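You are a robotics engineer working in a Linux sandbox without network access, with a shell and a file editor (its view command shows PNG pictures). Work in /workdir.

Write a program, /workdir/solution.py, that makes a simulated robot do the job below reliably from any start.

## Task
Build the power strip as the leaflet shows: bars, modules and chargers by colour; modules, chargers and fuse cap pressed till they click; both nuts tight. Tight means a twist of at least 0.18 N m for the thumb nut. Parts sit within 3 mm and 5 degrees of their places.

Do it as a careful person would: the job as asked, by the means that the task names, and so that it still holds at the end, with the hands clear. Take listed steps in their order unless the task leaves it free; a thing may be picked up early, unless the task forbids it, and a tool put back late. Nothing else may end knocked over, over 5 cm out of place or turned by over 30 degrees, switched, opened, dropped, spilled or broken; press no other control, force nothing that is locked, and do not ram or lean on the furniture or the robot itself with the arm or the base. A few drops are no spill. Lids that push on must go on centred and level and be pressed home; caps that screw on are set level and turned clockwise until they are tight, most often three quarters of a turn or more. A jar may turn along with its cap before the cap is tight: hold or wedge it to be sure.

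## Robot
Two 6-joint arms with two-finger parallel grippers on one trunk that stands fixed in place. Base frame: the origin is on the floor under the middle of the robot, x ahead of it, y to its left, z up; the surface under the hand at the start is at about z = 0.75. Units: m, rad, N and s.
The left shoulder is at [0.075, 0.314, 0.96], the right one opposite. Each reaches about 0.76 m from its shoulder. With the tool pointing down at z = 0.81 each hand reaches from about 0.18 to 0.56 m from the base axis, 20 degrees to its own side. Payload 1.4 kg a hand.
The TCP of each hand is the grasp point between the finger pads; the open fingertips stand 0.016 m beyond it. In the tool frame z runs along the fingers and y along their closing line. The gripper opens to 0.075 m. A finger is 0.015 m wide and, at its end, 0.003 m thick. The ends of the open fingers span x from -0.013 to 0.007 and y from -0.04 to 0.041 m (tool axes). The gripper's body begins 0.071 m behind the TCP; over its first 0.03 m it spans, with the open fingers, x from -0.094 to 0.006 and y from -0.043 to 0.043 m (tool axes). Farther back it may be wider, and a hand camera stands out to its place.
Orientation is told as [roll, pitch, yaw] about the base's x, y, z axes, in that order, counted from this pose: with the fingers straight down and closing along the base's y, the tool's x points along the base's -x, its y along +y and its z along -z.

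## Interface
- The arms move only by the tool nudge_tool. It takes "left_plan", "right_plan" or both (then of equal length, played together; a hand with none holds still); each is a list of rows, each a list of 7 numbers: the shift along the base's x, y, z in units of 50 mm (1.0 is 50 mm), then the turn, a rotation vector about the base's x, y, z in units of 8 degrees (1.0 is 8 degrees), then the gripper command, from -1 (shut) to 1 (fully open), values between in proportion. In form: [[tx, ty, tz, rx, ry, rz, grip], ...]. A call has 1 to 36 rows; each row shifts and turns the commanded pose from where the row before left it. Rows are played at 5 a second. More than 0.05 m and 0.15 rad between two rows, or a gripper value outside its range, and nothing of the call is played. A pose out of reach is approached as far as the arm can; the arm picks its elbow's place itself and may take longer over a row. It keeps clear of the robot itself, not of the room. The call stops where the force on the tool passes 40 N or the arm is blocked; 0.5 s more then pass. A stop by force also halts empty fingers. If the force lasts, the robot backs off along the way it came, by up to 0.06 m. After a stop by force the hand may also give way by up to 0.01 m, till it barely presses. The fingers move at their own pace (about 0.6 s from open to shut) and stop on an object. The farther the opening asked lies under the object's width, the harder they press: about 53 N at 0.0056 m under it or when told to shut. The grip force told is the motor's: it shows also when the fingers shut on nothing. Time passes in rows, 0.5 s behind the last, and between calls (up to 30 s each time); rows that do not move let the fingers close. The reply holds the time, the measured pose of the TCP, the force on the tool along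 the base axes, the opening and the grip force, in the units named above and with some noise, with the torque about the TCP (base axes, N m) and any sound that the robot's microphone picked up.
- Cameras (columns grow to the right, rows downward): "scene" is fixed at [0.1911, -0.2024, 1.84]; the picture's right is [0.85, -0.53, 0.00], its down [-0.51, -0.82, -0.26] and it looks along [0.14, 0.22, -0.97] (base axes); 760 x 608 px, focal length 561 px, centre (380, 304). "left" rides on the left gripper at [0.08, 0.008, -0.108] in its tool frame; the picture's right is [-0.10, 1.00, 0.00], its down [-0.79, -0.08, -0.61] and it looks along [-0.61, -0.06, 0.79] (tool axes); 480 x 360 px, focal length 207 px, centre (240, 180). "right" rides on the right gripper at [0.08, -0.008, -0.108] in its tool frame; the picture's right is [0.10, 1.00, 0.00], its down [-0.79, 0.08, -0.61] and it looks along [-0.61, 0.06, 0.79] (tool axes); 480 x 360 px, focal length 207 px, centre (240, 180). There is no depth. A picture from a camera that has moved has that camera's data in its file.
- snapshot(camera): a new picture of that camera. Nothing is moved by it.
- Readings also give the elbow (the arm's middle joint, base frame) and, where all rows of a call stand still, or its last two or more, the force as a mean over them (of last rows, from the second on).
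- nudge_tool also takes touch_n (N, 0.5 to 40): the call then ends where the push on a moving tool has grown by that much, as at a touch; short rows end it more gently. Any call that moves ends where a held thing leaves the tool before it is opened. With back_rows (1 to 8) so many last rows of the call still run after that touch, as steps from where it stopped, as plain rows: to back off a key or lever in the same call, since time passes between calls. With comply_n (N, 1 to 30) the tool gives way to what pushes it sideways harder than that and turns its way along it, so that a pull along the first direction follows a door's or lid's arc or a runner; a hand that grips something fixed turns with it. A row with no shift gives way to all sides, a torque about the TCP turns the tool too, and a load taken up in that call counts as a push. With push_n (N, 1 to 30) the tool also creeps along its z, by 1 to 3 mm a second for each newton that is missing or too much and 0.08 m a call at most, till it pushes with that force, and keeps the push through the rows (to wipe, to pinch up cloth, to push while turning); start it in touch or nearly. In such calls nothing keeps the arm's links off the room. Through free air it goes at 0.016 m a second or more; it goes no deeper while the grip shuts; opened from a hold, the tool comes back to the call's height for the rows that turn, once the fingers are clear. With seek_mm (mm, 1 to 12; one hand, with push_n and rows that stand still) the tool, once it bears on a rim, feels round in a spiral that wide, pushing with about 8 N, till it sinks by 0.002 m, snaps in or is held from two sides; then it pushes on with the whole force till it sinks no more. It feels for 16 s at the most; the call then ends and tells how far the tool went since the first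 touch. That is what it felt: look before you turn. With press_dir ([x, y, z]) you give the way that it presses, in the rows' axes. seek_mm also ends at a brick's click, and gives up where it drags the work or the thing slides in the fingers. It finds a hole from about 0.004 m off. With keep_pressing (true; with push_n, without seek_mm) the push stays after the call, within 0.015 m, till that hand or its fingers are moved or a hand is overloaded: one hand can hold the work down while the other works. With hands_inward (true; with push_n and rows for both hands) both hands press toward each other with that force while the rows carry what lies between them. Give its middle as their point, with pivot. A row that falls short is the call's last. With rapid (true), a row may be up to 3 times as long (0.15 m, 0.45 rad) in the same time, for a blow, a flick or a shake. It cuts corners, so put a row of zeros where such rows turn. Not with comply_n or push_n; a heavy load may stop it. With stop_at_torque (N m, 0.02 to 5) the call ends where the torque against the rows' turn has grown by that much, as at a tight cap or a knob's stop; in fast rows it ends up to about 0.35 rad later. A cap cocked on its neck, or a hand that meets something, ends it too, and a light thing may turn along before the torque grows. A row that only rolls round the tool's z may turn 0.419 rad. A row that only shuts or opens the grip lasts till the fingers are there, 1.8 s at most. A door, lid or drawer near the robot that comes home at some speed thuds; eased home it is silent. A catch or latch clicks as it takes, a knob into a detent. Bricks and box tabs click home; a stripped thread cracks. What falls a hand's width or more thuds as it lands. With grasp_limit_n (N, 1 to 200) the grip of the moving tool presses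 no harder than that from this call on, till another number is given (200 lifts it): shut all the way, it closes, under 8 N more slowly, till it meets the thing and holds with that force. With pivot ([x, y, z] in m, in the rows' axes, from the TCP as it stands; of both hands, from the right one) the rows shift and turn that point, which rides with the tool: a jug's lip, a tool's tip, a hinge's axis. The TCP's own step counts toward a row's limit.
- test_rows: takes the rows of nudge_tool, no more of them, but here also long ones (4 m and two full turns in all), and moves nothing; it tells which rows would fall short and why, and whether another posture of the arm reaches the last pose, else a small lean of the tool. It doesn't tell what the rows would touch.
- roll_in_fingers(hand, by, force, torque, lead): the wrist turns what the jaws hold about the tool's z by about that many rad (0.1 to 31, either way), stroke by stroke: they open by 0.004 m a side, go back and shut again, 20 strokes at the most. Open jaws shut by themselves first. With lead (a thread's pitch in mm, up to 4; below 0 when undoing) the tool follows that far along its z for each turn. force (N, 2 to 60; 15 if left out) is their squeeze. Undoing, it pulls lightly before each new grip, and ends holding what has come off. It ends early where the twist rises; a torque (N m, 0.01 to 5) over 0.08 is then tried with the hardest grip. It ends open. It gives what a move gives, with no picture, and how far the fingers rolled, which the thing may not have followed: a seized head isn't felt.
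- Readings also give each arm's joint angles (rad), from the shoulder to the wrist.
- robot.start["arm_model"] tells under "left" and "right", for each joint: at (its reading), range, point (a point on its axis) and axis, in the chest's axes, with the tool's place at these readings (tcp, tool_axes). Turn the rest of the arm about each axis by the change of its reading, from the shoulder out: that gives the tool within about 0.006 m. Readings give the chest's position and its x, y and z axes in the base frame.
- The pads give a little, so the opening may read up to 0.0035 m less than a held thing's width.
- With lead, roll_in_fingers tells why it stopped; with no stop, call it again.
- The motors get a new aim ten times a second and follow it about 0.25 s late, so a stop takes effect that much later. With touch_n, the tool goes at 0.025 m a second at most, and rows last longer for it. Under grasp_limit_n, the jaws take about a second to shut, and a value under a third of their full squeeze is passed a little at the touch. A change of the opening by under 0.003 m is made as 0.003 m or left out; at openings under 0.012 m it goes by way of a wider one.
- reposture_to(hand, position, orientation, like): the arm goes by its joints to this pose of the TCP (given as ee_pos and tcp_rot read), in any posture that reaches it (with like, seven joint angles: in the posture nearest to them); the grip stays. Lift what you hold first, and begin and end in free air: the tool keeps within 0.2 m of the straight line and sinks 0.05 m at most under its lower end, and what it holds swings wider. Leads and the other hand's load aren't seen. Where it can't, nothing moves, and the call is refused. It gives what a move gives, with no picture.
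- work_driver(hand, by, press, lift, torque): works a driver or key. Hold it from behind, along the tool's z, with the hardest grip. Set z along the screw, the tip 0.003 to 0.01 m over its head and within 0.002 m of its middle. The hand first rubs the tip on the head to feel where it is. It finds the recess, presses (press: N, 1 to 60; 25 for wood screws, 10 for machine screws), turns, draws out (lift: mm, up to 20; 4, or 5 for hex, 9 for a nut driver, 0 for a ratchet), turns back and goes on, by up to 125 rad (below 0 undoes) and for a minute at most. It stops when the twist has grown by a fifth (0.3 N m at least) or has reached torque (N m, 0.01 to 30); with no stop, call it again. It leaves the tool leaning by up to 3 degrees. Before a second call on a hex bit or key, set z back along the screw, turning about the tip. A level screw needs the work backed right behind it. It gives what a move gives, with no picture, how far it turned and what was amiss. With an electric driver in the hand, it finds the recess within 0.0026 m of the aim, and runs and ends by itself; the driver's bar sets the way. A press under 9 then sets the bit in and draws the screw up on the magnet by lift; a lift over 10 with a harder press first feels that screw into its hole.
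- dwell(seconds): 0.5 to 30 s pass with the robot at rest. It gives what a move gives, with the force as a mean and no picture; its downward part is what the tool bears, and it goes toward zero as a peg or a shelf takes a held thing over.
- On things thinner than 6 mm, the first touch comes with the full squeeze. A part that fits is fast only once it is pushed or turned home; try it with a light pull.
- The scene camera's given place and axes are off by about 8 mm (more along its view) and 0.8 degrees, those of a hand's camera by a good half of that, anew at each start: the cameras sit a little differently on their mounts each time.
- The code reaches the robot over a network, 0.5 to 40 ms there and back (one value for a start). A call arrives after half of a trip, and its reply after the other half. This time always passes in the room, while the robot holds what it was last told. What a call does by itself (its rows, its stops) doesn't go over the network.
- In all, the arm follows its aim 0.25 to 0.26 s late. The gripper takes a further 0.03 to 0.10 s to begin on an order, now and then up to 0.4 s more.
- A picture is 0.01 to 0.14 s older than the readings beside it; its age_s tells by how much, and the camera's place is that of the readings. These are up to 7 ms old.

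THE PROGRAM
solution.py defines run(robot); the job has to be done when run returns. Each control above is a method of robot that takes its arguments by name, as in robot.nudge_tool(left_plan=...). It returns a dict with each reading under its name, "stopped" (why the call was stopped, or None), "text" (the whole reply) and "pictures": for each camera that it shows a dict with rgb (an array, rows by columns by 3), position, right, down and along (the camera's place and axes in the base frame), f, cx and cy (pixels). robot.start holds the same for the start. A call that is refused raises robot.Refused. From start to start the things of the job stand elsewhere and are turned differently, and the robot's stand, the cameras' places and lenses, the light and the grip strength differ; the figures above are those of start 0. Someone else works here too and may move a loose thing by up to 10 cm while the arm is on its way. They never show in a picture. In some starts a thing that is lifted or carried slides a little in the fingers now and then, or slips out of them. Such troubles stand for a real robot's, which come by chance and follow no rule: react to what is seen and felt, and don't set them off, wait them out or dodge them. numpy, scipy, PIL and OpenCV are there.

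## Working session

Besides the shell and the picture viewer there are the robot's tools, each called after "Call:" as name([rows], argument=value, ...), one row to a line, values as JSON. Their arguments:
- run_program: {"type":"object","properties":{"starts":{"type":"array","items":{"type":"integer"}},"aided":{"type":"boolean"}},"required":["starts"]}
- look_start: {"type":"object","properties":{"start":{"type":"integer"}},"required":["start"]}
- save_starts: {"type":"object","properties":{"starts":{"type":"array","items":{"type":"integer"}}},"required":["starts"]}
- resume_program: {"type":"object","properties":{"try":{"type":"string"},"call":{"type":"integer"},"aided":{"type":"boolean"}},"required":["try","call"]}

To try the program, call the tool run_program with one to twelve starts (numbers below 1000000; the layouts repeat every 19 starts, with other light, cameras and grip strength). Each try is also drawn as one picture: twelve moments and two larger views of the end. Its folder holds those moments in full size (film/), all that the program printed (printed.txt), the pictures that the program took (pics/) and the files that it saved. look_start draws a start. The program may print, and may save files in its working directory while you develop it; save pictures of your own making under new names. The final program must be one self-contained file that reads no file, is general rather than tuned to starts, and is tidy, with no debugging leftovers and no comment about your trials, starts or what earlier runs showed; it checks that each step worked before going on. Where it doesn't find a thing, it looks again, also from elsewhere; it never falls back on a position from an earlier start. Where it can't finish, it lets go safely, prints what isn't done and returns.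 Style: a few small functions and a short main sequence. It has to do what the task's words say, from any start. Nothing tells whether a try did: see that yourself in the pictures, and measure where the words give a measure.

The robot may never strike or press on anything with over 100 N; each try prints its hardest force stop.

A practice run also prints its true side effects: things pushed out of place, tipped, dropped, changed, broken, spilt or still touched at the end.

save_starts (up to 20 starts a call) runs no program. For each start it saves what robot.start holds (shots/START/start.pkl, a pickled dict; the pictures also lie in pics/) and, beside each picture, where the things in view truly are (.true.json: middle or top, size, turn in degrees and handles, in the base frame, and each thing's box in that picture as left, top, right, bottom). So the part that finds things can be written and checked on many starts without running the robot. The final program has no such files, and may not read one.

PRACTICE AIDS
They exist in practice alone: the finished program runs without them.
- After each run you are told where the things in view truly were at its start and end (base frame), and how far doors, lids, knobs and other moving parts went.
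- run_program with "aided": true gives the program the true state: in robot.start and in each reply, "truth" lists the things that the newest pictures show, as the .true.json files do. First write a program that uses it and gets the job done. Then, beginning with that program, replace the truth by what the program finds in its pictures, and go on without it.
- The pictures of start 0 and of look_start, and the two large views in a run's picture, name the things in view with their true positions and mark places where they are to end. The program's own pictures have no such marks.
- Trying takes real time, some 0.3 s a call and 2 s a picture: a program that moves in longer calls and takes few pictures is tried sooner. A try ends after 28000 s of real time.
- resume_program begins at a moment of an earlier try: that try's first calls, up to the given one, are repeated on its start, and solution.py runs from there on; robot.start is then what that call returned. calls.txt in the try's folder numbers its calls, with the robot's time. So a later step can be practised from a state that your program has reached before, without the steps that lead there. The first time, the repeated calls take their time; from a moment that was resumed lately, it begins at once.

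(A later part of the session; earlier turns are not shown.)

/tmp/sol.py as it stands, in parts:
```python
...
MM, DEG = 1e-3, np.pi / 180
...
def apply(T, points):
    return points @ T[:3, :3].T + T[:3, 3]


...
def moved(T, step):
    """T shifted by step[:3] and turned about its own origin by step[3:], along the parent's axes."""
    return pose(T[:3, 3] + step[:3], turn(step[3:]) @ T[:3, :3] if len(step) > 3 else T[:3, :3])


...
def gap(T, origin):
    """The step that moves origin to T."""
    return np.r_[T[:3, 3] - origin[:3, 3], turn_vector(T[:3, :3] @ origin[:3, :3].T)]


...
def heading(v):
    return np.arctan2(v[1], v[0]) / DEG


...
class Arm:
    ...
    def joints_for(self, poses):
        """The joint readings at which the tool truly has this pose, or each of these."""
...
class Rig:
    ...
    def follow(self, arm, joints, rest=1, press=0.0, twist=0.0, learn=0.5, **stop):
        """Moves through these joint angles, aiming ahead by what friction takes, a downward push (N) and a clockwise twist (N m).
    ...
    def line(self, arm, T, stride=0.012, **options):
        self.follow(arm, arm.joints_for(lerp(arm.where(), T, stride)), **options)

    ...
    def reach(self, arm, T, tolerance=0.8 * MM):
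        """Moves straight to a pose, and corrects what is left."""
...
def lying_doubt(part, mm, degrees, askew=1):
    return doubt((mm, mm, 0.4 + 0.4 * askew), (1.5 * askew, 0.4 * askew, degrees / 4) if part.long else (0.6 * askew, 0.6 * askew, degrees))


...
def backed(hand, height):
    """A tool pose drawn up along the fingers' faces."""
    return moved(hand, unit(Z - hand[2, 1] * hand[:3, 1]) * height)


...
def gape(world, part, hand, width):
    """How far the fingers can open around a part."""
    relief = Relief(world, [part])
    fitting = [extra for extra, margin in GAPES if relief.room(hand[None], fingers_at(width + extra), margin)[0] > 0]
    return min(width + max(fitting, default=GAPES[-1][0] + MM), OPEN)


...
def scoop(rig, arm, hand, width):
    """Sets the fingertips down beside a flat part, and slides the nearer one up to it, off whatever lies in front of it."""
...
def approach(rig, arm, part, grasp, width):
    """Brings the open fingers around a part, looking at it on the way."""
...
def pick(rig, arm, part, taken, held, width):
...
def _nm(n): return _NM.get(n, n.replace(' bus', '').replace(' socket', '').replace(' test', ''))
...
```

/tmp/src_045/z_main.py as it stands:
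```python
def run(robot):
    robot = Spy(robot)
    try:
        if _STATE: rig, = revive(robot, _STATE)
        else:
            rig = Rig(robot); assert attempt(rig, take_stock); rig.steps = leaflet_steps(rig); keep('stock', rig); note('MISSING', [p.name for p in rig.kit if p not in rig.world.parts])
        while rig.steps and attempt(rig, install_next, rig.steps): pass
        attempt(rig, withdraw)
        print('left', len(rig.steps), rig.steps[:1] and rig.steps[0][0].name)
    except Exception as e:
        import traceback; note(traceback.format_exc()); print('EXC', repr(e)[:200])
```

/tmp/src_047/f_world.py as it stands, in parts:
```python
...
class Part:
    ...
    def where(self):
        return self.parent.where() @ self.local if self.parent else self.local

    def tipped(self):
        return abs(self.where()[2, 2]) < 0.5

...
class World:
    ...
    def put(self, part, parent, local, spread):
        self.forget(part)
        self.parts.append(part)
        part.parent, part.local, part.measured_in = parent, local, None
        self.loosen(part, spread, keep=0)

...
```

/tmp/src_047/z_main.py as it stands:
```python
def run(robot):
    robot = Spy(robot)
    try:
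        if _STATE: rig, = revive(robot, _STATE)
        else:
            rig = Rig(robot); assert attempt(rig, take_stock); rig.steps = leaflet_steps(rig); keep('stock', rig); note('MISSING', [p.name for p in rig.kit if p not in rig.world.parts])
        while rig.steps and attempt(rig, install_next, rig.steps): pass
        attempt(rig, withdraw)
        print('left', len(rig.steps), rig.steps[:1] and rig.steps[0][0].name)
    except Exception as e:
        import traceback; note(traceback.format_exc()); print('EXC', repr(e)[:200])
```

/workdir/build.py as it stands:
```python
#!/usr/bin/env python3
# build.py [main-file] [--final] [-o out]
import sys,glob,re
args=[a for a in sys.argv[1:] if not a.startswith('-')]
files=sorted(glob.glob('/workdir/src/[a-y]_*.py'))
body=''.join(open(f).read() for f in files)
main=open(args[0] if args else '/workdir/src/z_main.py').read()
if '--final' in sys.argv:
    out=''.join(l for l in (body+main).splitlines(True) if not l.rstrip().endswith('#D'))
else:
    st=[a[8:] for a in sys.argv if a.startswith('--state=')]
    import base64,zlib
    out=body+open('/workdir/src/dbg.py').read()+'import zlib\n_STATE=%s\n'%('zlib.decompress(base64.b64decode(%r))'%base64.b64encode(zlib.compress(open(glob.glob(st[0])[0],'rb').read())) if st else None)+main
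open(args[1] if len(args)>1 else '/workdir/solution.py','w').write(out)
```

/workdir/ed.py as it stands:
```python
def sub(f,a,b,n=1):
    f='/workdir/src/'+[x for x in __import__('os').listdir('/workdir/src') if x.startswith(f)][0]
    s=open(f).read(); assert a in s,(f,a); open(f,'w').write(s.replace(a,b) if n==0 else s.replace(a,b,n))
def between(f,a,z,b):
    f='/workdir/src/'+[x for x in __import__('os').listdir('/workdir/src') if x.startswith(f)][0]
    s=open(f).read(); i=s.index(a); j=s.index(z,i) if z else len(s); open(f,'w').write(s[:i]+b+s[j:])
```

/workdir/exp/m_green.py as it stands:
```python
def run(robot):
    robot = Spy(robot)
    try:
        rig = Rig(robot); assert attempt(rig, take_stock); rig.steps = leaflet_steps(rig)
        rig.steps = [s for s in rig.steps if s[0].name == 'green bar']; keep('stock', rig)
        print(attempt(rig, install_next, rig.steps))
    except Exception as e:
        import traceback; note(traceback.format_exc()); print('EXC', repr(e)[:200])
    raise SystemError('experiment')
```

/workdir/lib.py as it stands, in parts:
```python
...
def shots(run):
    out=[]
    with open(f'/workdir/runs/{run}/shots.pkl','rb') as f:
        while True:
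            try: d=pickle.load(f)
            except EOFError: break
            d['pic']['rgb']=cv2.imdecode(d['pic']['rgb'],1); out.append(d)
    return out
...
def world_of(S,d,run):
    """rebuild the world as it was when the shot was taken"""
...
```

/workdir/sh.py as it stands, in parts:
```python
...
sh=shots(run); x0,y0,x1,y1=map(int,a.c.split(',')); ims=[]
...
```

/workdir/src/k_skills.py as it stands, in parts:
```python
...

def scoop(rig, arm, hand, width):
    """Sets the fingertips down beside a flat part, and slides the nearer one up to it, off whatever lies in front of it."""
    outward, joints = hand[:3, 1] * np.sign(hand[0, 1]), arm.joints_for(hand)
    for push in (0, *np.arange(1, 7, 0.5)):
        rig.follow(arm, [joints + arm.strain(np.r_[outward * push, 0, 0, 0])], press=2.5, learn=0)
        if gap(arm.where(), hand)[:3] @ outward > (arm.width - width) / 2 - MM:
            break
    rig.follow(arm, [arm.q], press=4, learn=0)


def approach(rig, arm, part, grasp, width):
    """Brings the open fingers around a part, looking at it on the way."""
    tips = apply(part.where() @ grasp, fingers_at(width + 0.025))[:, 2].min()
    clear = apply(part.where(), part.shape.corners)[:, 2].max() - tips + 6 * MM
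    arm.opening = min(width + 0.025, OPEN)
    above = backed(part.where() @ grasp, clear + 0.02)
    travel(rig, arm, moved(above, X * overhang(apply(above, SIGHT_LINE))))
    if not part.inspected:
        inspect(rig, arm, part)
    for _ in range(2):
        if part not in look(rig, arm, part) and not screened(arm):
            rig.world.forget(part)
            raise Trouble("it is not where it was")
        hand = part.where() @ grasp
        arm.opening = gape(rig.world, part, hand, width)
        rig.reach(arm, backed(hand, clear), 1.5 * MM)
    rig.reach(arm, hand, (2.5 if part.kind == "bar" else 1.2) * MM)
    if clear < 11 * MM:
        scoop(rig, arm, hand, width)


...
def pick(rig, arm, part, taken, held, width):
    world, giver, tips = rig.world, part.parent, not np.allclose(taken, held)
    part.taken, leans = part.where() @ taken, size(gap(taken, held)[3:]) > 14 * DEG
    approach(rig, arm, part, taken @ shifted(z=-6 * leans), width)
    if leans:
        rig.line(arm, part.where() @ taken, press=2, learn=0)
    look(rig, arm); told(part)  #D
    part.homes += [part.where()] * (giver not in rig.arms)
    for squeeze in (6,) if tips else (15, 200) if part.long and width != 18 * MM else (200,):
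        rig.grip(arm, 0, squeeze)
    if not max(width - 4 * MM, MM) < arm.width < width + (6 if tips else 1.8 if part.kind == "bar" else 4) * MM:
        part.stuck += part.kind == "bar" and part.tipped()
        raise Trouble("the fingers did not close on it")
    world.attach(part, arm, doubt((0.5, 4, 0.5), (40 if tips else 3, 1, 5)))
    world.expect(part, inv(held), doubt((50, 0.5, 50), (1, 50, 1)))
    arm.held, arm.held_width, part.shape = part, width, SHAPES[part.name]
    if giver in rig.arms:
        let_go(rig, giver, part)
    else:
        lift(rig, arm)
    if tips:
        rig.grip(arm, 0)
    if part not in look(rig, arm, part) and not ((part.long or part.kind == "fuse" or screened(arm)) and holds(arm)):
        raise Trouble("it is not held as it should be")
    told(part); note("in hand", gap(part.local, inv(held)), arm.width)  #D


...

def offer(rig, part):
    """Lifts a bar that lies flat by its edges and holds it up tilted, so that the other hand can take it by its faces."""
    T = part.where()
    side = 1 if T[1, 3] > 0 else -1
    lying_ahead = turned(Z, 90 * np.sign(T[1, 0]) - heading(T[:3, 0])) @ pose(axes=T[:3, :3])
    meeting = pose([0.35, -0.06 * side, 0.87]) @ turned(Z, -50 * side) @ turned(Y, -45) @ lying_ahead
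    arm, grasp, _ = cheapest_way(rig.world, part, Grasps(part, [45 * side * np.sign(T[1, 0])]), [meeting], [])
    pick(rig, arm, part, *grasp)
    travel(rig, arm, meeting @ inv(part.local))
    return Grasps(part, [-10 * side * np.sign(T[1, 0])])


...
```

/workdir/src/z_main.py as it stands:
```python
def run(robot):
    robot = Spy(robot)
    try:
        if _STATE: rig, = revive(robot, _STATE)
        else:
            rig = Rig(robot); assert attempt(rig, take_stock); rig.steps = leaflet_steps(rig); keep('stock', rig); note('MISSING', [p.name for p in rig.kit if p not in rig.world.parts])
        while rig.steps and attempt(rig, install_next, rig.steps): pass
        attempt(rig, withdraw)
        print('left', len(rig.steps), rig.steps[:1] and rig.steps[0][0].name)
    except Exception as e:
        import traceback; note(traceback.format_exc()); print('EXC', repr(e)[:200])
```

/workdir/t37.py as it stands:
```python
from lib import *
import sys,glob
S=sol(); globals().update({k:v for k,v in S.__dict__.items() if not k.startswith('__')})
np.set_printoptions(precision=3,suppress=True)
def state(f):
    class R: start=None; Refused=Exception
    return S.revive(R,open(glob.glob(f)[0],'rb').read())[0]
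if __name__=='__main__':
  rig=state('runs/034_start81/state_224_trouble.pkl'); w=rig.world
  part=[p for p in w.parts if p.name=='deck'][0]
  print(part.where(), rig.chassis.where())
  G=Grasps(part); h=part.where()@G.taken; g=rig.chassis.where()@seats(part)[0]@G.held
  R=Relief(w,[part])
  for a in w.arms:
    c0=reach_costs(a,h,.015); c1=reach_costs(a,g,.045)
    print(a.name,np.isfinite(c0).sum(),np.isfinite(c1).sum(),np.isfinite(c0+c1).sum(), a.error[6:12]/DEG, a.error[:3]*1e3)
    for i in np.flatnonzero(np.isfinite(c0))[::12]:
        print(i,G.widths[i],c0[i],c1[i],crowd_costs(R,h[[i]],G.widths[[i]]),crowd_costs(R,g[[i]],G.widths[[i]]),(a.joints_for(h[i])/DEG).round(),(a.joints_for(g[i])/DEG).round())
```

```bash
cd /workdir && export OMP_NUM_THREADS=1 && python3 - <<'EOF'
from ed import *
between('k', 'def scoop(', 'def approach(', '')
sub('k', '''        hand = part.where() @ grasp
        arm.opening = gape(rig.world, part, hand, width)
        rig.reach(arm, backed(hand, clear), 1.5 * MM)
    rig.reach(arm, hand, (2.5 if part.kind == "bar" else 1.2) * MM)
    if clear < 11 * MM:
        scoop(rig, arm, hand, width)
''', '''        arm.opening = gape(rig.world, part, part.where() @ grasp, width)
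        hand = moved(part.where() @ grasp, X * 1.5 * MM * (width == 18 * MM))
        rig.reach(arm, backed(hand, clear), 1.5 * MM)
    rig.reach(arm, hand, (2.5 if part.kind == "bar" else 1.2) * MM)
    if clear < 11 * MM:
        rig.line(arm, hand, press=3, learn=0)
''')
sub('k', 'def offer(rig, part):', '''def shove(rig, arm, part, grasp):
    """Pushes a flat bar a little away from the robot, clear of any low thing on which the nearer finger would stand."""
    approach(rig, arm, part, grasp, 18 * MM)
    start = arm.where()
    outward = start[:3, 1] * np.sign(start[0, 1]) * [1, 1, 0]
    for way in np.arange(12, 50, 4) * MM:
        rig.follow(arm, [arm.joints_for(moved(start, outward * way))], press=1.5, learn=0)
        pushed = max(gap(arm.where(), start)[:3] @ outward - arm.width / 2 + 9 * MM, 0)
        if pushed > 6 * MM:
            break
    rig.world.put(part, None, moved(part.where(), outward * pushed * 0.8), lying_doubt(part, 4, 4))
    rig.follow(arm, [arm.q], press=1.5, learn=0)


def offer(rig, part):''')
sub('k', '''[meeting], [])
    pick(rig''', '''[meeting], [])
    if not part.homes and T[0, 3] < 0.57:
        shove(rig, arm, part, grasp[0])
    pick(rig''')
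sub('k', 'part.stuck += part.kind == "bar" and part.tipped()', 'part.stuck += width == 18 * MM and bool(part.failed)')
EOF
grep -n "def lying_doubt" -A6 src/*.py; sed -n 1,164p src/f_world.py
```

```text
src/h_find.py:105:def lying_doubt(part, mm, degrees, askew=1):
src/h_find.py-106-    return doubt((mm, mm, 0.4 + 0.4 * askew), (1.5 * askew, 0.4 * askew, degrees / 4) if part.long else (0.6 * askew, 0.6 * askew, degrees))
src/h_find.py-107-
src/h_find.py-108-
src/h_find.py-109-def usual_rests(part):
src/h_find.py-110-    upright = np.eye(4)
src/h_find.py-111-    ways = {"chassis": [(upright, 2)], "deck": [(upright, 12)], "plate": [(upright, 12)], "fuse": [(upright, 3)],
# ---------------------------------------------------------------- what is known

class Part:
    """A thing, with its pose on its parent: the table (None), the chassis or an arm."""

    def __init__(self, name):
        self.name, self.kind, self.shape = name, name.split()[-1], SHAPES[name]
        self.parent, self.local, self.slot, self.measured_in = None, np.eye(4), None, None
        self.long, self.homes, self.taken, self.seat, self.failed = self.shape.high[0] > 0.06, [], np.eye(4), None, []
        self.inspected, self.dropped, self.fitted, self.stuck, self.strokes = False, False, False, 0, 0

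    @property
    def proof(self):
        """The share of its edges that has to show; less for pale things."""
        return 0.35 if self.name.startswith("white") or self.shape is FALLEN_FUSE else 0.5

    def where(self):
        return self.parent.where() @ self.local if self.parent else self.local

    def tipped(self):
        return abs(self.where()[2, 2]) < 0.5

    def fallen(self):
        return self.kind in FALLEN_HOLDS and tilt(self.where()) > 35

    def slopes(self, count):
        above = self.parent.where() if self.parent else np.eye(4)
        slopes = carried(above, self.where()) @ self.parent.slopes(count) if self.parent else np.zeros((6, count))
        slopes[:, self.slot] = both(above[:3, :3])
        return slopes

    def absorb(self, step):
        self.local = moved(self.local, step)


class World:
    """A Kalman filter over the errors of both arms and the poses of all parts."""

    def __init__(self, start):
        self.cov, self.parts = np.zeros((0, 0)), []
        self.arms = [self.enrol(Arm(name, start), Arm.ERRORS) for name in ("left", "right")]

    def enrol(self, item, spread):
        item.slot = len(self.cov) + np.arange(len(spread))
        self.cov = np.pad(self.cov, (0, len(spread)))
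        self.cov[item.slot, item.slot] = spread ** 2
        return item

    def add(self, name):
        return self.enrol(Part(name), np.zeros(6))

    def loosen(self, item, spread, keep=1.0):
        """Makes a part's pose, or an arm's passing error, less certain by standard deviations or by a covariance."""
        slot = item.slot[-6:]
        self.cov[slot] *= keep
        self.cov[:, slot] *= keep
        self.cov[np.ix_(slot, slot)] += np.diag(spread ** 2) if spread.ndim == 1 else spread

    def put(self, part, parent, local, spread):
        self.forget(part)
        self.parts.append(part)
        part.parent, part.local, part.measured_in = parent, local, None
        self.loosen(part, spread, keep=0)

    def forget(self, part):
        self.parts = [other for other in self.parts if other is not part]

    def relative(self, part, frame, offset=np.eye(4)):
        """A part's pose seen from a frame (an arm, a part or the table), and its slopes over the filter's state."""
        origin, T, slopes = frame.where() if frame else np.eye(4), part.where(), part.slopes(len(self.cov))
        if frame:
            slopes = slopes - carried(origin, T) @ frame.slopes(len(self.cov))
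        return inv(origin @ offset) @ T, both((origin @ offset)[:3, :3].T) @ slopes

    def attach(self, part, parent, spread):
        change = np.eye(len(self.cov))
        part.local, change[part.slot] = self.relative(part, parent)
        part.parent, part.measured_in, self.cov = parent, None, change @ self.cov @ change.T
        self.loosen(part, spread)

    def correct(self, slopes, information, pull):
        gain = self.cov @ slopes.T @ np.linalg.inv(np.eye(6) + information @ slopes @ self.cov @ slopes.T)
        self.cov = self.cov - gain @ information @ slopes @ self.cov
        self.cov = (self.cov + self.cov.T) / 2
        for item in self.arms + self.parts:
            item.absorb((gain @ pull)[item.slot])

    def expect(self, part, local, spread):
        """Takes in that a part must lie near this pose on its parent."""
        self.correct(np.eye(len(self.cov))[part.slot], np.diag(spread ** -2), gap(local, part.local) / spread ** 2)

    def read(self, reply):
        for arm in self.arms:
            before, force = arm.reading, arm.force
            arm.read(reply)
            way = size(gap(arm.reading, before) * [1, 1, 1, 0.2, 0.2, 0.2]) + abs(arm.force[2] - force[2]) * MM
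            keep = np.exp(-way / 0.08)
            arm.error[-6:] *= keep
            self.loosen(arm, Arm.ERRORS[-6:] * np.sqrt(1 - keep ** 2 + min(way / (5 * MM), 0.3)), keep)

    def saved(self):
        return self.cov.copy(), [arm.error.copy() for arm in self.arms], [(p, p.parent, p.local) for p in self.parts]

    def restore(self, saved):
        self.cov, self.parts = saved[0].copy(), [part for part, _, _ in saved[2]]
        for arm, error in zip(self.arms, saved[1]):
            arm.error = error.copy()
        for part, parent, local in saved[2]:
            part.parent, part.local = parent, local

    def postures(self):
        return [(arm.reading, arm.q, arm.play, arm.width) for arm in self.arms]

    def recall(self, postures):
        """Sets the arms as they stood at another moment, to use a picture from then."""
        for arm, posture in zip(self.arms, postures):
            arm.reading, arm.q, arm.play, arm.width = posture
            arm.error[-6:] = 0
            self.loosen(arm, Arm.ERRORS[-6:], keep=0)

    @contextmanager
    def looking_back(self):
        now = self.postures()
        yield
        self.recall(now)

    def hint(self, arm, part, T, spread):
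        """Takes in that a part shows near T as reckoned by this arm."""
        local, slopes = self.relative(part, arm)
        self.correct(slopes, np.diag(spread ** -2), gap(inv(arm.where()) @ T, local) / spread ** 2)

    def scene(self, camera, without=None):
        """All shapes with their poses in a camera's frame."""
        robot = [(shape, arm.where() @ T) for arm in self.arms for shape, T in arm.hand()] + [(CHEST, np.eye(4))]
        return [(shape, inv(camera) @ T) for shape, T in robot + [(p.shape, p.where()) for p in self.parts if p is not without]]

    def see(self, arm, view, part, slips=()):
        """Updates a part from a picture and gives the share of its edges found; None where it is out of sight.

        Slips are covariances of further ways it may have moved, taken on only where they fit the picture clearly better."""
        T, slopes = self.relative(part, arm, arm.mount)
        others = self.scene(arm.where() @ arm.mount, part)
        edges = visible_edges(view, part.shape, T, others)
        if len(edges.points) < min(len(part.shape.points) / 30, 60):
            return None
        spread, own = slopes @ self.cov @ slopes.T, slopes[:, part.slot]
        range_error = T[:3, 3] * size(T[:3, 3]) / view.focal / np.ptp(part.shape.body, axis=0).max()
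        floor = np.diag(doubt(0.12, 0.04) ** 2) + np.pad(np.outer(range_error, range_error), (0, 3))
        steady, share, evidence = fit_shape(view, part.shape, T, spread + floor, others)
        taken = np.zeros(6)
        for slip in slips if share < 0.85 else ():
            slipped, other, found = fit_shape(view, part.shape, T, spread + floor + own @ slip @ own.T, others)
            shift = ((view.pixels(apply(slipped, edges.points)) - view.pixels(apply(steady, edges.points))) * edges.across).sum(1)
            if other > share + 0.08 and (part.parent is None or share < part.proof or np.abs(shift).max() > 2):
                share, evidence, taken = other, found, slip
        if share >= part.proof and (part.measured_in is not arm or taken.any()):
            part.measured_in = arm if part.parent is arm else part.measured_in
            self.loosen(part, taken)
            soften = np.linalg.inv(np.eye(6) + evidence[0] @ floor)
            self.correct(slopes, soften @ evidence[0], soften @ evidence[1])
        note("see", arm.name, part.name, len(edges.points), round(share, 2), taken.any(), gap(self.relative(part, arm, arm.mount)[0], T))  #D
        return share
```

```bash
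cd /workdir && export OMP_NUM_THREADS=1 && ./st 051_start22 'KEEP.*over' 140 'guess|discover|shot|route|see|miss|^#' 135 | head -64
```

```text
KEEP 84 over green bar RSS 324 cpu 50
 off 38.6 [0.3 -1.2 25.9 -0.1 0.2 -0.1] [0. -0.] False [2.5 1.8 0.6]
 off 26.4 [0.7 0. 21.6 0.1 0. -0.1] [0. -0.] False [-3.1 -2. -0.6]
 off 21.6 [-1. 1.5 20.4 0.3 0.3 -0.1] [0. 0.] False [-2.6 -3.5 -0.1]
 off 22.0 [-3.1 2.5 18.5 0.6 0.7 0.1] [0. -0.] False [-0.5 -1.7 0. ]
 off 20.6 [-3.1 2.3 19. 0.3 0.9 -0. ] [0. -0.] False [-0.9 -0.8 -0.6]
 off 20.8 [-2.8 1.8 17.8 0.6 0.8 -0.1] [0. -0.] False [-0.5 -1.5 1.7]
 off 20.9 [0.9 -2.8 25.4 -0.3 -0.1 0.1] [-0. 0.] True [-1.8 -2.2 0.9]
 off 25.8 [-1. -0.6 23.9 0.2 0.2 0.3] [-0. 0.] False [1.7 1.1 0.1]
 off 24.1 [-0.5 -1. 21.6 0.1 0.2 0.1] [-0. 0.] False [0.1 -0.3 -0.5]
 off 21.7 [-0.4 0.4 20.2 0.3 0.2 0. ] [-0. 0.] False [-0.5 -0.6 0.5]
 off 20.8 [-2.7 1.7 17.4 0.6 1. 0.1] [-0. 0.] False [1. 1.3 1.1]
 off 19.8 [1.7 -0.8 25.6 0. -0.3 -0.1] [0.1 -0.4] True [-0.8 -1. -0.4]
 off 26.2 [0.9 -1.2 19.7 0.1 0.2 -0. ] [0.1 -0.4] False [1.2 1.3 -0.2]
 off 20.0 [0.1 -0.2 18.9 0.1 0.2 -0.1] [0.1 -0.4] False [-1.2 -1.4 -0.1]
 off 19.6 [-1.2 1.9 17.6 0.8 0.6 -0. ] [0.1 -0.4] False [0.8 0.1 2. ]
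 off 19.7 [-0.1 -0.9 26. -0.4 -0. 0.1] [0.7 0.4] True [0.6 0. 0.6]
 off 25.8 [0.7 0. 22.1 0.1 -0.1 -0.1] [0.7 0.4] False [0.5 1.2 -0.4]
 off 22.4 [-0.6 1.1 19.2 0.3 0.3 0.1] [0.7 0.4] False [1.3 1.7 0.8]
 off 21.8 [-0.3 2.8 19.2 0.4 0.8 -0. ] [0.7 0.4] False [0.4 0.6 -0.5]
 off 21.6 [-2. 0.7 29.2 0.3 0.2 -0.2] [-1.5 -0.1] True [-1.7 -1.8 -0.8]
 off 29.9 [-1.7 -0.4 22.5 -0.2 0. 0.1] [-1.5 -0.1] False [-2.4 -2.5 -1.2]
 off 22.9 [-2.4 1.5 22.6 0.4 0.2 -0.1] [-1.5 -0.1] False [-0.9 -1.9 0.4]
 off 23.4 [-4.7 1.6 20.3 0.4 1. 0.1] [-1.5 -0.1] False [0.9 1.2 0.7]
 off 22.6 [3.3 -1.9 27.3 -0. -0.3 -0. ] [1.4 -0.4] True [0.2 0.4 0.2]
 off 27.7 [0.1 0.1 26.3 0.3 0.5 0.2] [1.4 -0.4] False [-0.1 1.1 -0.4]
 off 27.8 [1.5 0.5 22.7 0.4 0.2 -0. ] [1.4 -0.4] False [1.3 1.6 -0.4]
 off 23.2 [0.3 0.8 22.2 0.3 0.2 -0.1] [1.4 -0.4] False [0. -0.3 0. ]
 off 23.6 [-1.3 2. 20.5 0.8 1. -0.1] [1.4 -0.4] False [1.2 0.9 3. ]
 off 23.1 [-0.1 0.3 28.2 -0.1 0.1 0.1] [-0.5 0.8] True [-1.4 -2. -1.2]
 off 29.3 [-0.2 1. 24.2 0.4 0.1 0.1] [-0.5 0.8] False [0. 0.2 0. ]
 off 25.0 [-2.1 1.2 23.6 0.2 0.5 -0.2] [-0.5 0.8] False [-1.6 -0.9 -0.1]
 off 25.4 [-2.4 2.5 23.3 0.6 0.7 0.2] [-0.5 0.8] False [-0.8 -2. 0.4]
 off 25.3 [-0.2 -2.5 27. -0.4 -0.2 0. ] [-1. -0.8] True [-3. -3.3 0.1]
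 off 27.3 [-1.8 1. 25.5 0.5 0.3 0.1] [-1. -0.8] False [1.4 1.2 1.1]
 off 25.9 [-2.5 0.2 23.8 0.4 0.6 -0.1] [-1. -0.8] False [1.7 1.9 0.3]
 off 25.5 [-3.1 1.5 21.9 0.9 0.8 0.1] [-1. -0.8] False [0.9 0.1 1.6]
 off 25.1 [1.1 -2.1 29.7 -0.3 0. 0.4] [2.1 0.3] True [-0.8 -0.6 -0.2]
 off 29.8 [4.5 -1.6 19.5 -0. -0.5 -0. ] [2.1 0.3] False [1. 0.9 -0.1]
 off 19.6 [2.7 0.5 15.4 0.1 0. -0.2] [2.1 0.3] False [1.1 0.1 0.3]
 off 15.2 [1.8 1.9 13.9 0.2 0.2 0. ] [2.1 0.3] False [1.4 -0.1 1.1]
 off 14.4 [1.9 1.8 12.8 0.5 0.4 -0.1] [2.1 0.3] False [2.5 0.2 1.4]
 off 13.8 [1.6 -1. 17.4 -0.3 -0.4 -0.3] [-2.2 0.4] True [-3.1 -2.7 -0.9]
 off 18.7 [2.3 -1.1 13.6 -0.2 -0.5 0.1] [-2.2 0.4] False [0.8 0.5 0.5]
 off 13.9 [2.2 -1.1 12.8 -0.4 -1. 0. ] [-2.2 0.4] False [0.1 -1.1 -0.8]
 off 15.0 [1.8 -1.7 10.9 -0.8 -1.2 -0.2] [-2.2 0.4] False [0.6 -1.4 0.1]
 off 13.8 [1.6 -0.5 12.1 -0.6 -1.2 0. ] [-2.3 0.4] False [0.6 -1.6 0.6]
 off 14.4 [2.8 -0.1 10.9 -0.8 -1.5 -0.1] [-2.3 0.4] False [-2.2 -4.6 1.2]
 off 15.8 [2.2 0.4 26. -0.1 -0.9 0.3] [1.2 -1. ] True [-1.7 -2.5 -0.1]
 off 28.5 [2. 1.6 27.7 -0. -0.8 0. ] [1.1 -1. ] False [-0.5 -1.4 -1.1]
 off 30.1 [-1.2 2.8 25. 0.7 0. 0.1] [1.1 -1. ] False [2.9 2.4 -0.7]
 off 25.1 [0.1 -0.8 18.1 0. -0. -0. ] [1.1 -1. ] False [0.4 0.4 -0.2]
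 off 17.2 [0.7 -1. 16.5 0.2 0.1 -0.1] [1.1 -1. ] False [-2. -1.8 -0.2]
 off 16.6 [0.9 -1. 15.5 0.1 0.2 -0. ] [1.1 -1. ] False [-1.2 -2.3 1.4]
 off 16.3 [-1.8 1.4 18.7 -0.2 0. 0.2] [0.8 1.1] True [0.9 1. 0.2]
 off 18.6 [-1.2 1.7 15.3 0. 0.2 0.2] [0.8 1.1] False [0.2 -0.3 -0.4]
 off 16.1 [-0.9 1.5 15.4 0.1 0.4 -0. ] [0.8 1.1] False [0.1 -0.1 0.9]
 off 16.3 [-1.5 1.5 14.9 0. 0.6 0.1] [0.8 1.1] False [0.1 -0.8 1.7]
 off 16.3 [-0.4 -0.4 17.1 -0. 0.2 -0.6] [-2.5 -0.6] True [0. 0.3 0.3]
 off 17.2 [-2.5 -0.3 14.6 0.3 0.4 -0.2] [-2.5 -0.6] False [1.4 -0.8 1. ]
 off 15.9 [-2.7 -0.2 14.4 0.1 0.4 0.1] [-2.5 -0.6] False [-4.2 -4.5 0.7]
 off 15.5 [-2.3 0.4 13.3 0.3 0.4 -0.1] [-2.5 -0.6] False [-0.8 -2.7 1.4]
 off 14.3 [-2.4 0.4 13.3 0.2 0.4 -0. ] [-2.5 -0.6] False [0.3 -1.5 0.7]
 off 14.1 [-2.1 0.3 12.9 0.2 0.4 -0. ] [-2.5 -0.6] False [-2.4 -3.9 1.5]
```

```bash
cd /workdir && export OMP_NUM_THREADS=1 && grep -n "TRUE\|in hand\|TROUBLE\|PLACED\|^way" runs/051_start22/log.txt | cut -c1-190; ./st 051_start22 'in hand' 400 'guess|discover|route|miss|^#[0-9]+ [0-9]' 120 | grep -v "chassis\|module\|plate\|deck\|nut\|brown\|blue" | sed -n 1,36p; cat t71.py | head -30
```

```text
457:way green bar 30.2301 [(0, 3877, 1)] 1 2
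486:  TRUE green bar est [614.5 213.3 751.7] 91.9 true {'centre': [0.616, 0.211, 0.751], 'size': [0.289, 0.003, 0.018], 'yaw': -88.0, 'tilt': 90, 'foot_top_z': [0.75, 0.753]}
492:  TRUE green bar est [614.1 212.8 780. ] 93.2 true {'centre': [0.615, 0.213, 0.778], 'size': [0.289, 0.003, 0.018], 'yaw': -86.0, 'tilt': 89, 'foot_top_z': [0.775, 0.78]}
493:in hand [ 2.5  0.1 -3.8 -0.2  0.3  0.5] 0.0171
496:way green bar 9.141 [(1, 218, 3)] 4 2
514:  TRUE green bar est [354.3 -60.2 863.7] 40.0 true {'centre': [0.36, -0.061, 0.862], 'size': [0.289, 0.003, 0.018], 'yaw': -139.0, 'tilt': 45, 'foot_top_z': [0.854, 0.87]}
522:  TRUE green bar est [353.8 -60.7 864.6] 39.7 true {'centre': [0.359, -0.061, 0.862], 'size': [0.289, 0.003, 0.018], 'yaw': -140.0, 'tilt': 46, 'foot_top_z': [0.854, 0.87]}
523:in hand [ 1.8  0.4 -1.1 -0.4 -0.  -0.1] 0.0024
1073:TROUBLE green bar: it does not go in
1164:PLACED green bar True [-1.8 -0.1 -0.8 -0.6  0.5 -0.1]
1165:  TRUE green bar est [436.4  24.5 766.2] 92.9 true {'centre': [0.438, 0.023, 0.767], 'size': [0.289, 0.003, 0.018], 'yaw': -87.0, 'tilt': 0, 'foot_top_z': [0.758, 0.776]}
1166:  TRUE chassis est [436.6  22.6 785.5] -87.0 true {'centre': [0.438, 0.021, 0.784], 'size': [0.39, 0.074, 0.069], 'yaw': -87.0, 'tilt': 0, 'foot_top_z': [0.75, 0.819]}
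in hand [2.5 0.1 -3.8 -0.2 0.3 0.5] 0.0171
way green bar 9.141 [(1, 218, 3)] 4 2
#70 shot 26 right
see right green bar 221 0.86 False [-7.4 0.2 -0.5 -0. -0.1 -0.1]
#72 shot 27 right
see right green bar 226 0.89 False [0.2 -1.6 0.4 0.1 0. 0. ]
#76 shot 28 right
see right green bar 228 0.8 False [0. 0.1 -0.1 -0. 0.3 0.4]
 TRUE green bar est [354.3 -60.2 863.7] 40.0 true {[0.36, -0.061, 0.862], 'yaw': -139.0, 'tilt': 45}
#81 shot 29 right
see right green bar 96 0.84 False [0.4 0.5 -0.7 -0.1 0.3 0. ]
 TRUE green bar est [353.8 -60.7 864.6] 39.7 true {[0.359, -0.061, 0.862], 'yaw': -140.0, 'tilt': 46}
in hand [1.8 0.4 -1.1 -0.4 -0. -0.1] 0.0024
KEEP 84 over green bar RSS 324 cpu 50
#85 shot 30 left
see left green bar 295 0.41 False [0. 0. 0. 0. 0. 0.]
#86 shot 31 right
see right green bar 89 0.7 False [0. 0. 0. 0. 0. 0.]
#87 shot 32 right
see right green bar 41 0.73 False [0. -0.2 0.4 -0.3 -0.1 -0. ]
#88 shot 33 left
see left green bar 70 0.61 False [0.2 -0.8 0.4 -0.1 0.1 0.1]
 off 38.6 [0.3 -1.2 25.9 -0.1 0.2 -0.1] [0. -0.] False [2.5 1.8 0.6]
#90 shot 34 right
see right green bar 42 0.76 False [0. 0. 0. 0. 0. 0.]
#91 shot 35 left
see left green bar 70 0.28 False [0. 0. 0. 0. 0. 0.]
 off 26.4 [0.7 0. 21.6 0.1 0. -0.1] [0. -0.] False [-3.1 -2. -0.6]
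#93 shot 36 right
see right green bar 42 0.79 False [0. 0. 0. 0. 0. 0.]
#94 shot 37 left
see left green bar 71 0.26 False [0. 0. 0. 0. 0. 0.]
 off 21.6 [-1. 1.5 20.4 0.3 0.3 -0.1] [0. 0.] False [-2.6 -3.5 -0.1]
#96 shot 38 right
see right green bar 42 0.76 False [0. 0. 0. 0. 0. 0.]
#97 shot 39 left
# identify on dropped long parts
from t64 import *
class R: pass
C=[(r,n,c,i,t[0] if t else None) for r,n,c,i,t in cases('044') if n in('deck','face plate')]+[('045_start204','deck',257,list(range(136,152)),None)]
ALL=[]
for run,name,call,idx,t in C:
    if len(idx)<4 or (sys.argv[1:] and not re.search(sys.argv[1],run)): continue
    sh=shots(run)
    old=state(f'runs/{run}/state_{call}_trouble.pkl'); L=[a.held for a in old.arms if a.held][0].where()
    w,vs=views_of(run,sh,idx[:4]); part=w.add(name)
    rig=R(); rig.world=w; rig.chassis=[p for p in w.parts if p.name=='chassis'][0]
    w.put(part,None,L,doubt(1,1)); L=sunk(w,part); part.failed=[np.eye(4)]
    G=[]; S.note=lambda *a:G.append(round(float(a[-1]),2)) if a[0]=='guess' else None
    t0=time.time(); ok=identify(rig,vs,part,size(GRID-L[:2,3])<.16,[(L,doubt(m,m)) for m in (2,5,10)]); T=part.where()
    print(run[-3:],name,call,ok,(apply(T,(part.shape.low+part.shape.high)/2)*1e3).round(),'tilt',round(tilt(T)),'true',t and (t['centre'],t['tilt']),sorted(G)[::-1][:3],len(G),round(time.time()-t0),flush=True)
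    ims=[]
    for i,v in zip(idx[:3],vs):
        F=inv(camera_of(w,v))@T; im=np.asarray(sh[i]['pic']['rgb']).copy()
        E=visible_edges(v,part.shape,F,w.scene(camera_of(w,v),part))
        for p in v.pixels(apply(F,E.points)): im[int(round(p[1])),int(round(p[0]))]=(255,0,0)
        ims.append(im)
    ALL+=[np.hstack(ims)]; cv2.imwrite('v/a.png',np.vstack(ALL)[...,::-1]); del sh
```

```bash
cd /workdir && export OMP_NUM_THREADS=1 && python3 sh.py 051_start22 30 35 -s 2.5 -c 0,0,380,260; cat > t73.py <<'EOF'
from t37 import *
run=sys.argv[1]; name=sys.argv[2]; sh=shots(run)
for i in map(int,sys.argv[3:]):
    d=sh[i]; w,arm,v=world_of(S,d,run)
    p=[p for p in w.parts if p.name==name][0]; c=[p for p in w.parts if p.name=='chassis'][0]
    t={t['name']:t for t in d['truth'] or []}
    b=[v for k,v in t.items() if S._nm(k)==name]; 
    est=apply(p.where(),(p.shape.low+p.shape.high)/2); ce=apply(c.where(),(c.shape.low+c.shape.high)/2)
    zs=apply(p.where(),p.shape.corners)[:,2]
    print(i,d['arm'],(est*1e3).round(1),(zs.min()*1e3).round(1),(zs.max()*1e3).round(1),round(heading(p.where()[:3,0]),1),'true',b and (b[0]['centre'],b[0]['foot_top_z'],b[0]['yaw']),'chassis',(ce*1e3).round(1))
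EOF
python3 t73.py 051_start22 'green bar' 29 30 33 35 39 43 47 107 111 131 151
```

```text
29 right [353.6 -60.3 864.1] 856.0 872.1 39.7 true ([0.359, -0.061, 0.862], [0.854, 0.87], -140.0) chassis [436.3  22.9 785.5]
30 left [435.   21.6 806.5] 796.0 817.0 93.2 true ([0.437, 0.023, 0.806], [0.793, 0.818], -87.0) chassis [436.4  22.9 785.5]
33 left [435.4  21.6 805.6] 795.5 815.7 93.1 true ([0.437, 0.023, 0.806], [0.793, 0.818], -87.0) chassis [436.3  23.  785.5]
35 left [435.5  22.7 793. ] 783.5 802.5 92.9 true ([0.437, 0.024, 0.794], [0.782, 0.805], -87.0) chassis [436.3  23.  785.5]
39 left [437.9  23.9 787.4] 777.6 797.2 92.9 true ([0.439, 0.026, 0.789], [0.778, 0.8], -87.0) chassis [436.3  23.  785.5]
43 left [438.6  26.2 785.8] 774.7 796.9 92.9 true ([0.44, 0.028, 0.787], [0.778, 0.796], -87.0) chassis [436.3  23.  785.5]
47 left [433.6  22.6 792.3] 783.2 801.5 93.1 true ([0.434, 0.024, 0.792], [0.781, 0.803], -87.0) chassis [436.3  23.  785.5]
107 left [434.2  21.6 796.7] 787.6 805.8 93.3 true ([0.436, 0.024, 0.797], [0.782, 0.812], -87.0) chassis [436.3  23.  785.5]
111 left [437.4  19.7 782.2] 773.2 791.2 92.7 true ([0.439, 0.022, 0.782], [0.766, 0.799], -88.0) chassis [436.3  23.  785.5]
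131 left [439.4  20.1 795.2] 784.0 806.3 93.0 true ([0.441, 0.024, 0.796], [0.774, 0.817], -88.0) chassis [436.5  22.4 785.5]
151 left [436.5  19.8 781.8] 771.7 791.9 92.8 true ([0.438, 0.023, 0.782], [0.766, 0.799], -88.0) chassis [436.7  22.5 785.5]
```

View /workdir/v/a.png

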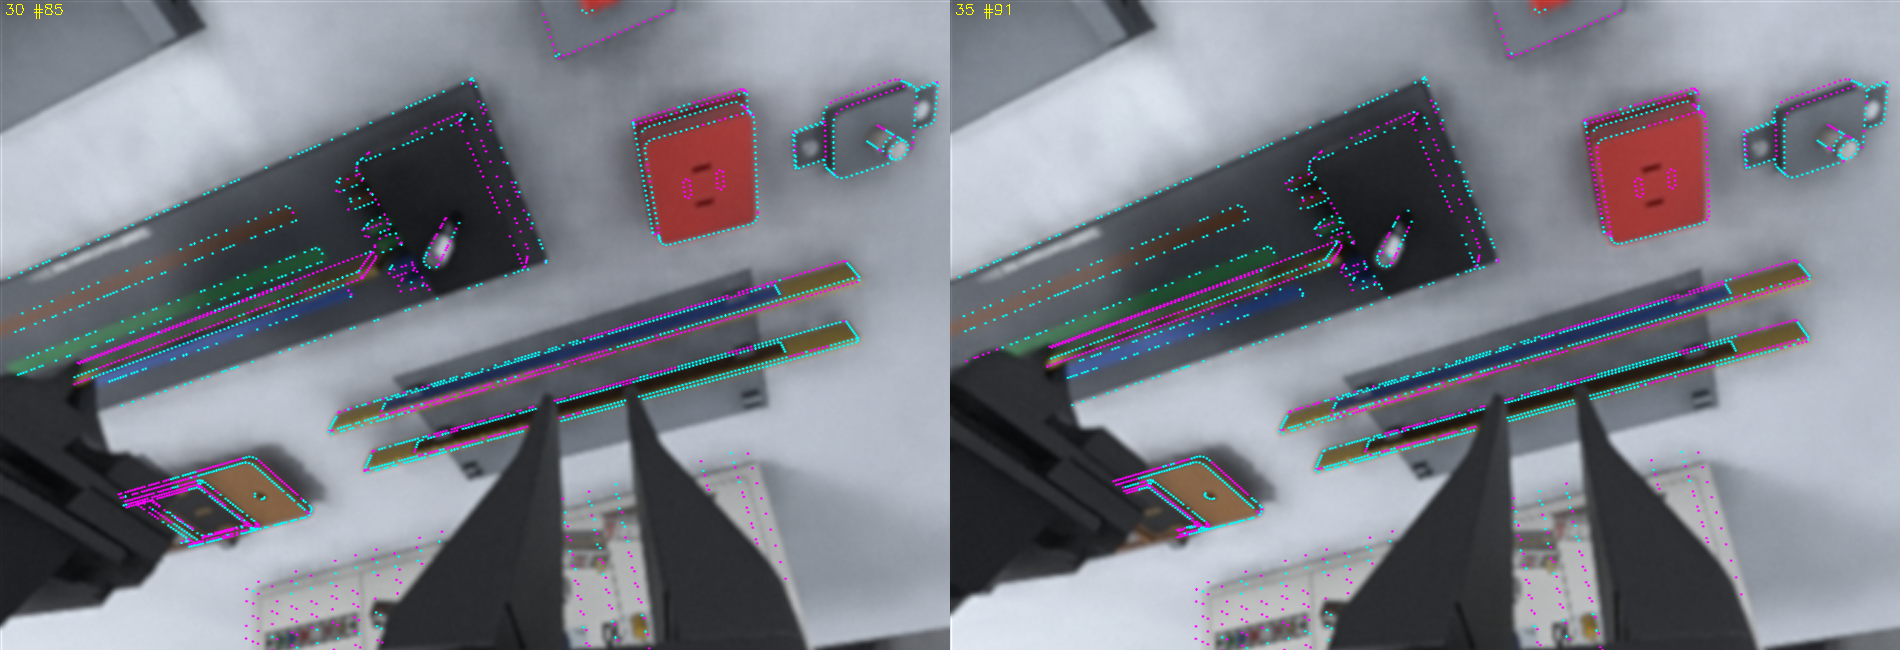

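```bash
cd /workdir && export OMP_NUM_THREADS=1 && sed -i "s/    raise SystemError('experiment')/    __import__('sys').stdout.flush(); __import__('sys').tracebacklimit = 0; raise SystemError('experiment')/" exp/m_green.py && python3 build.py exp/m_green.py
```

```text
(no output)
```

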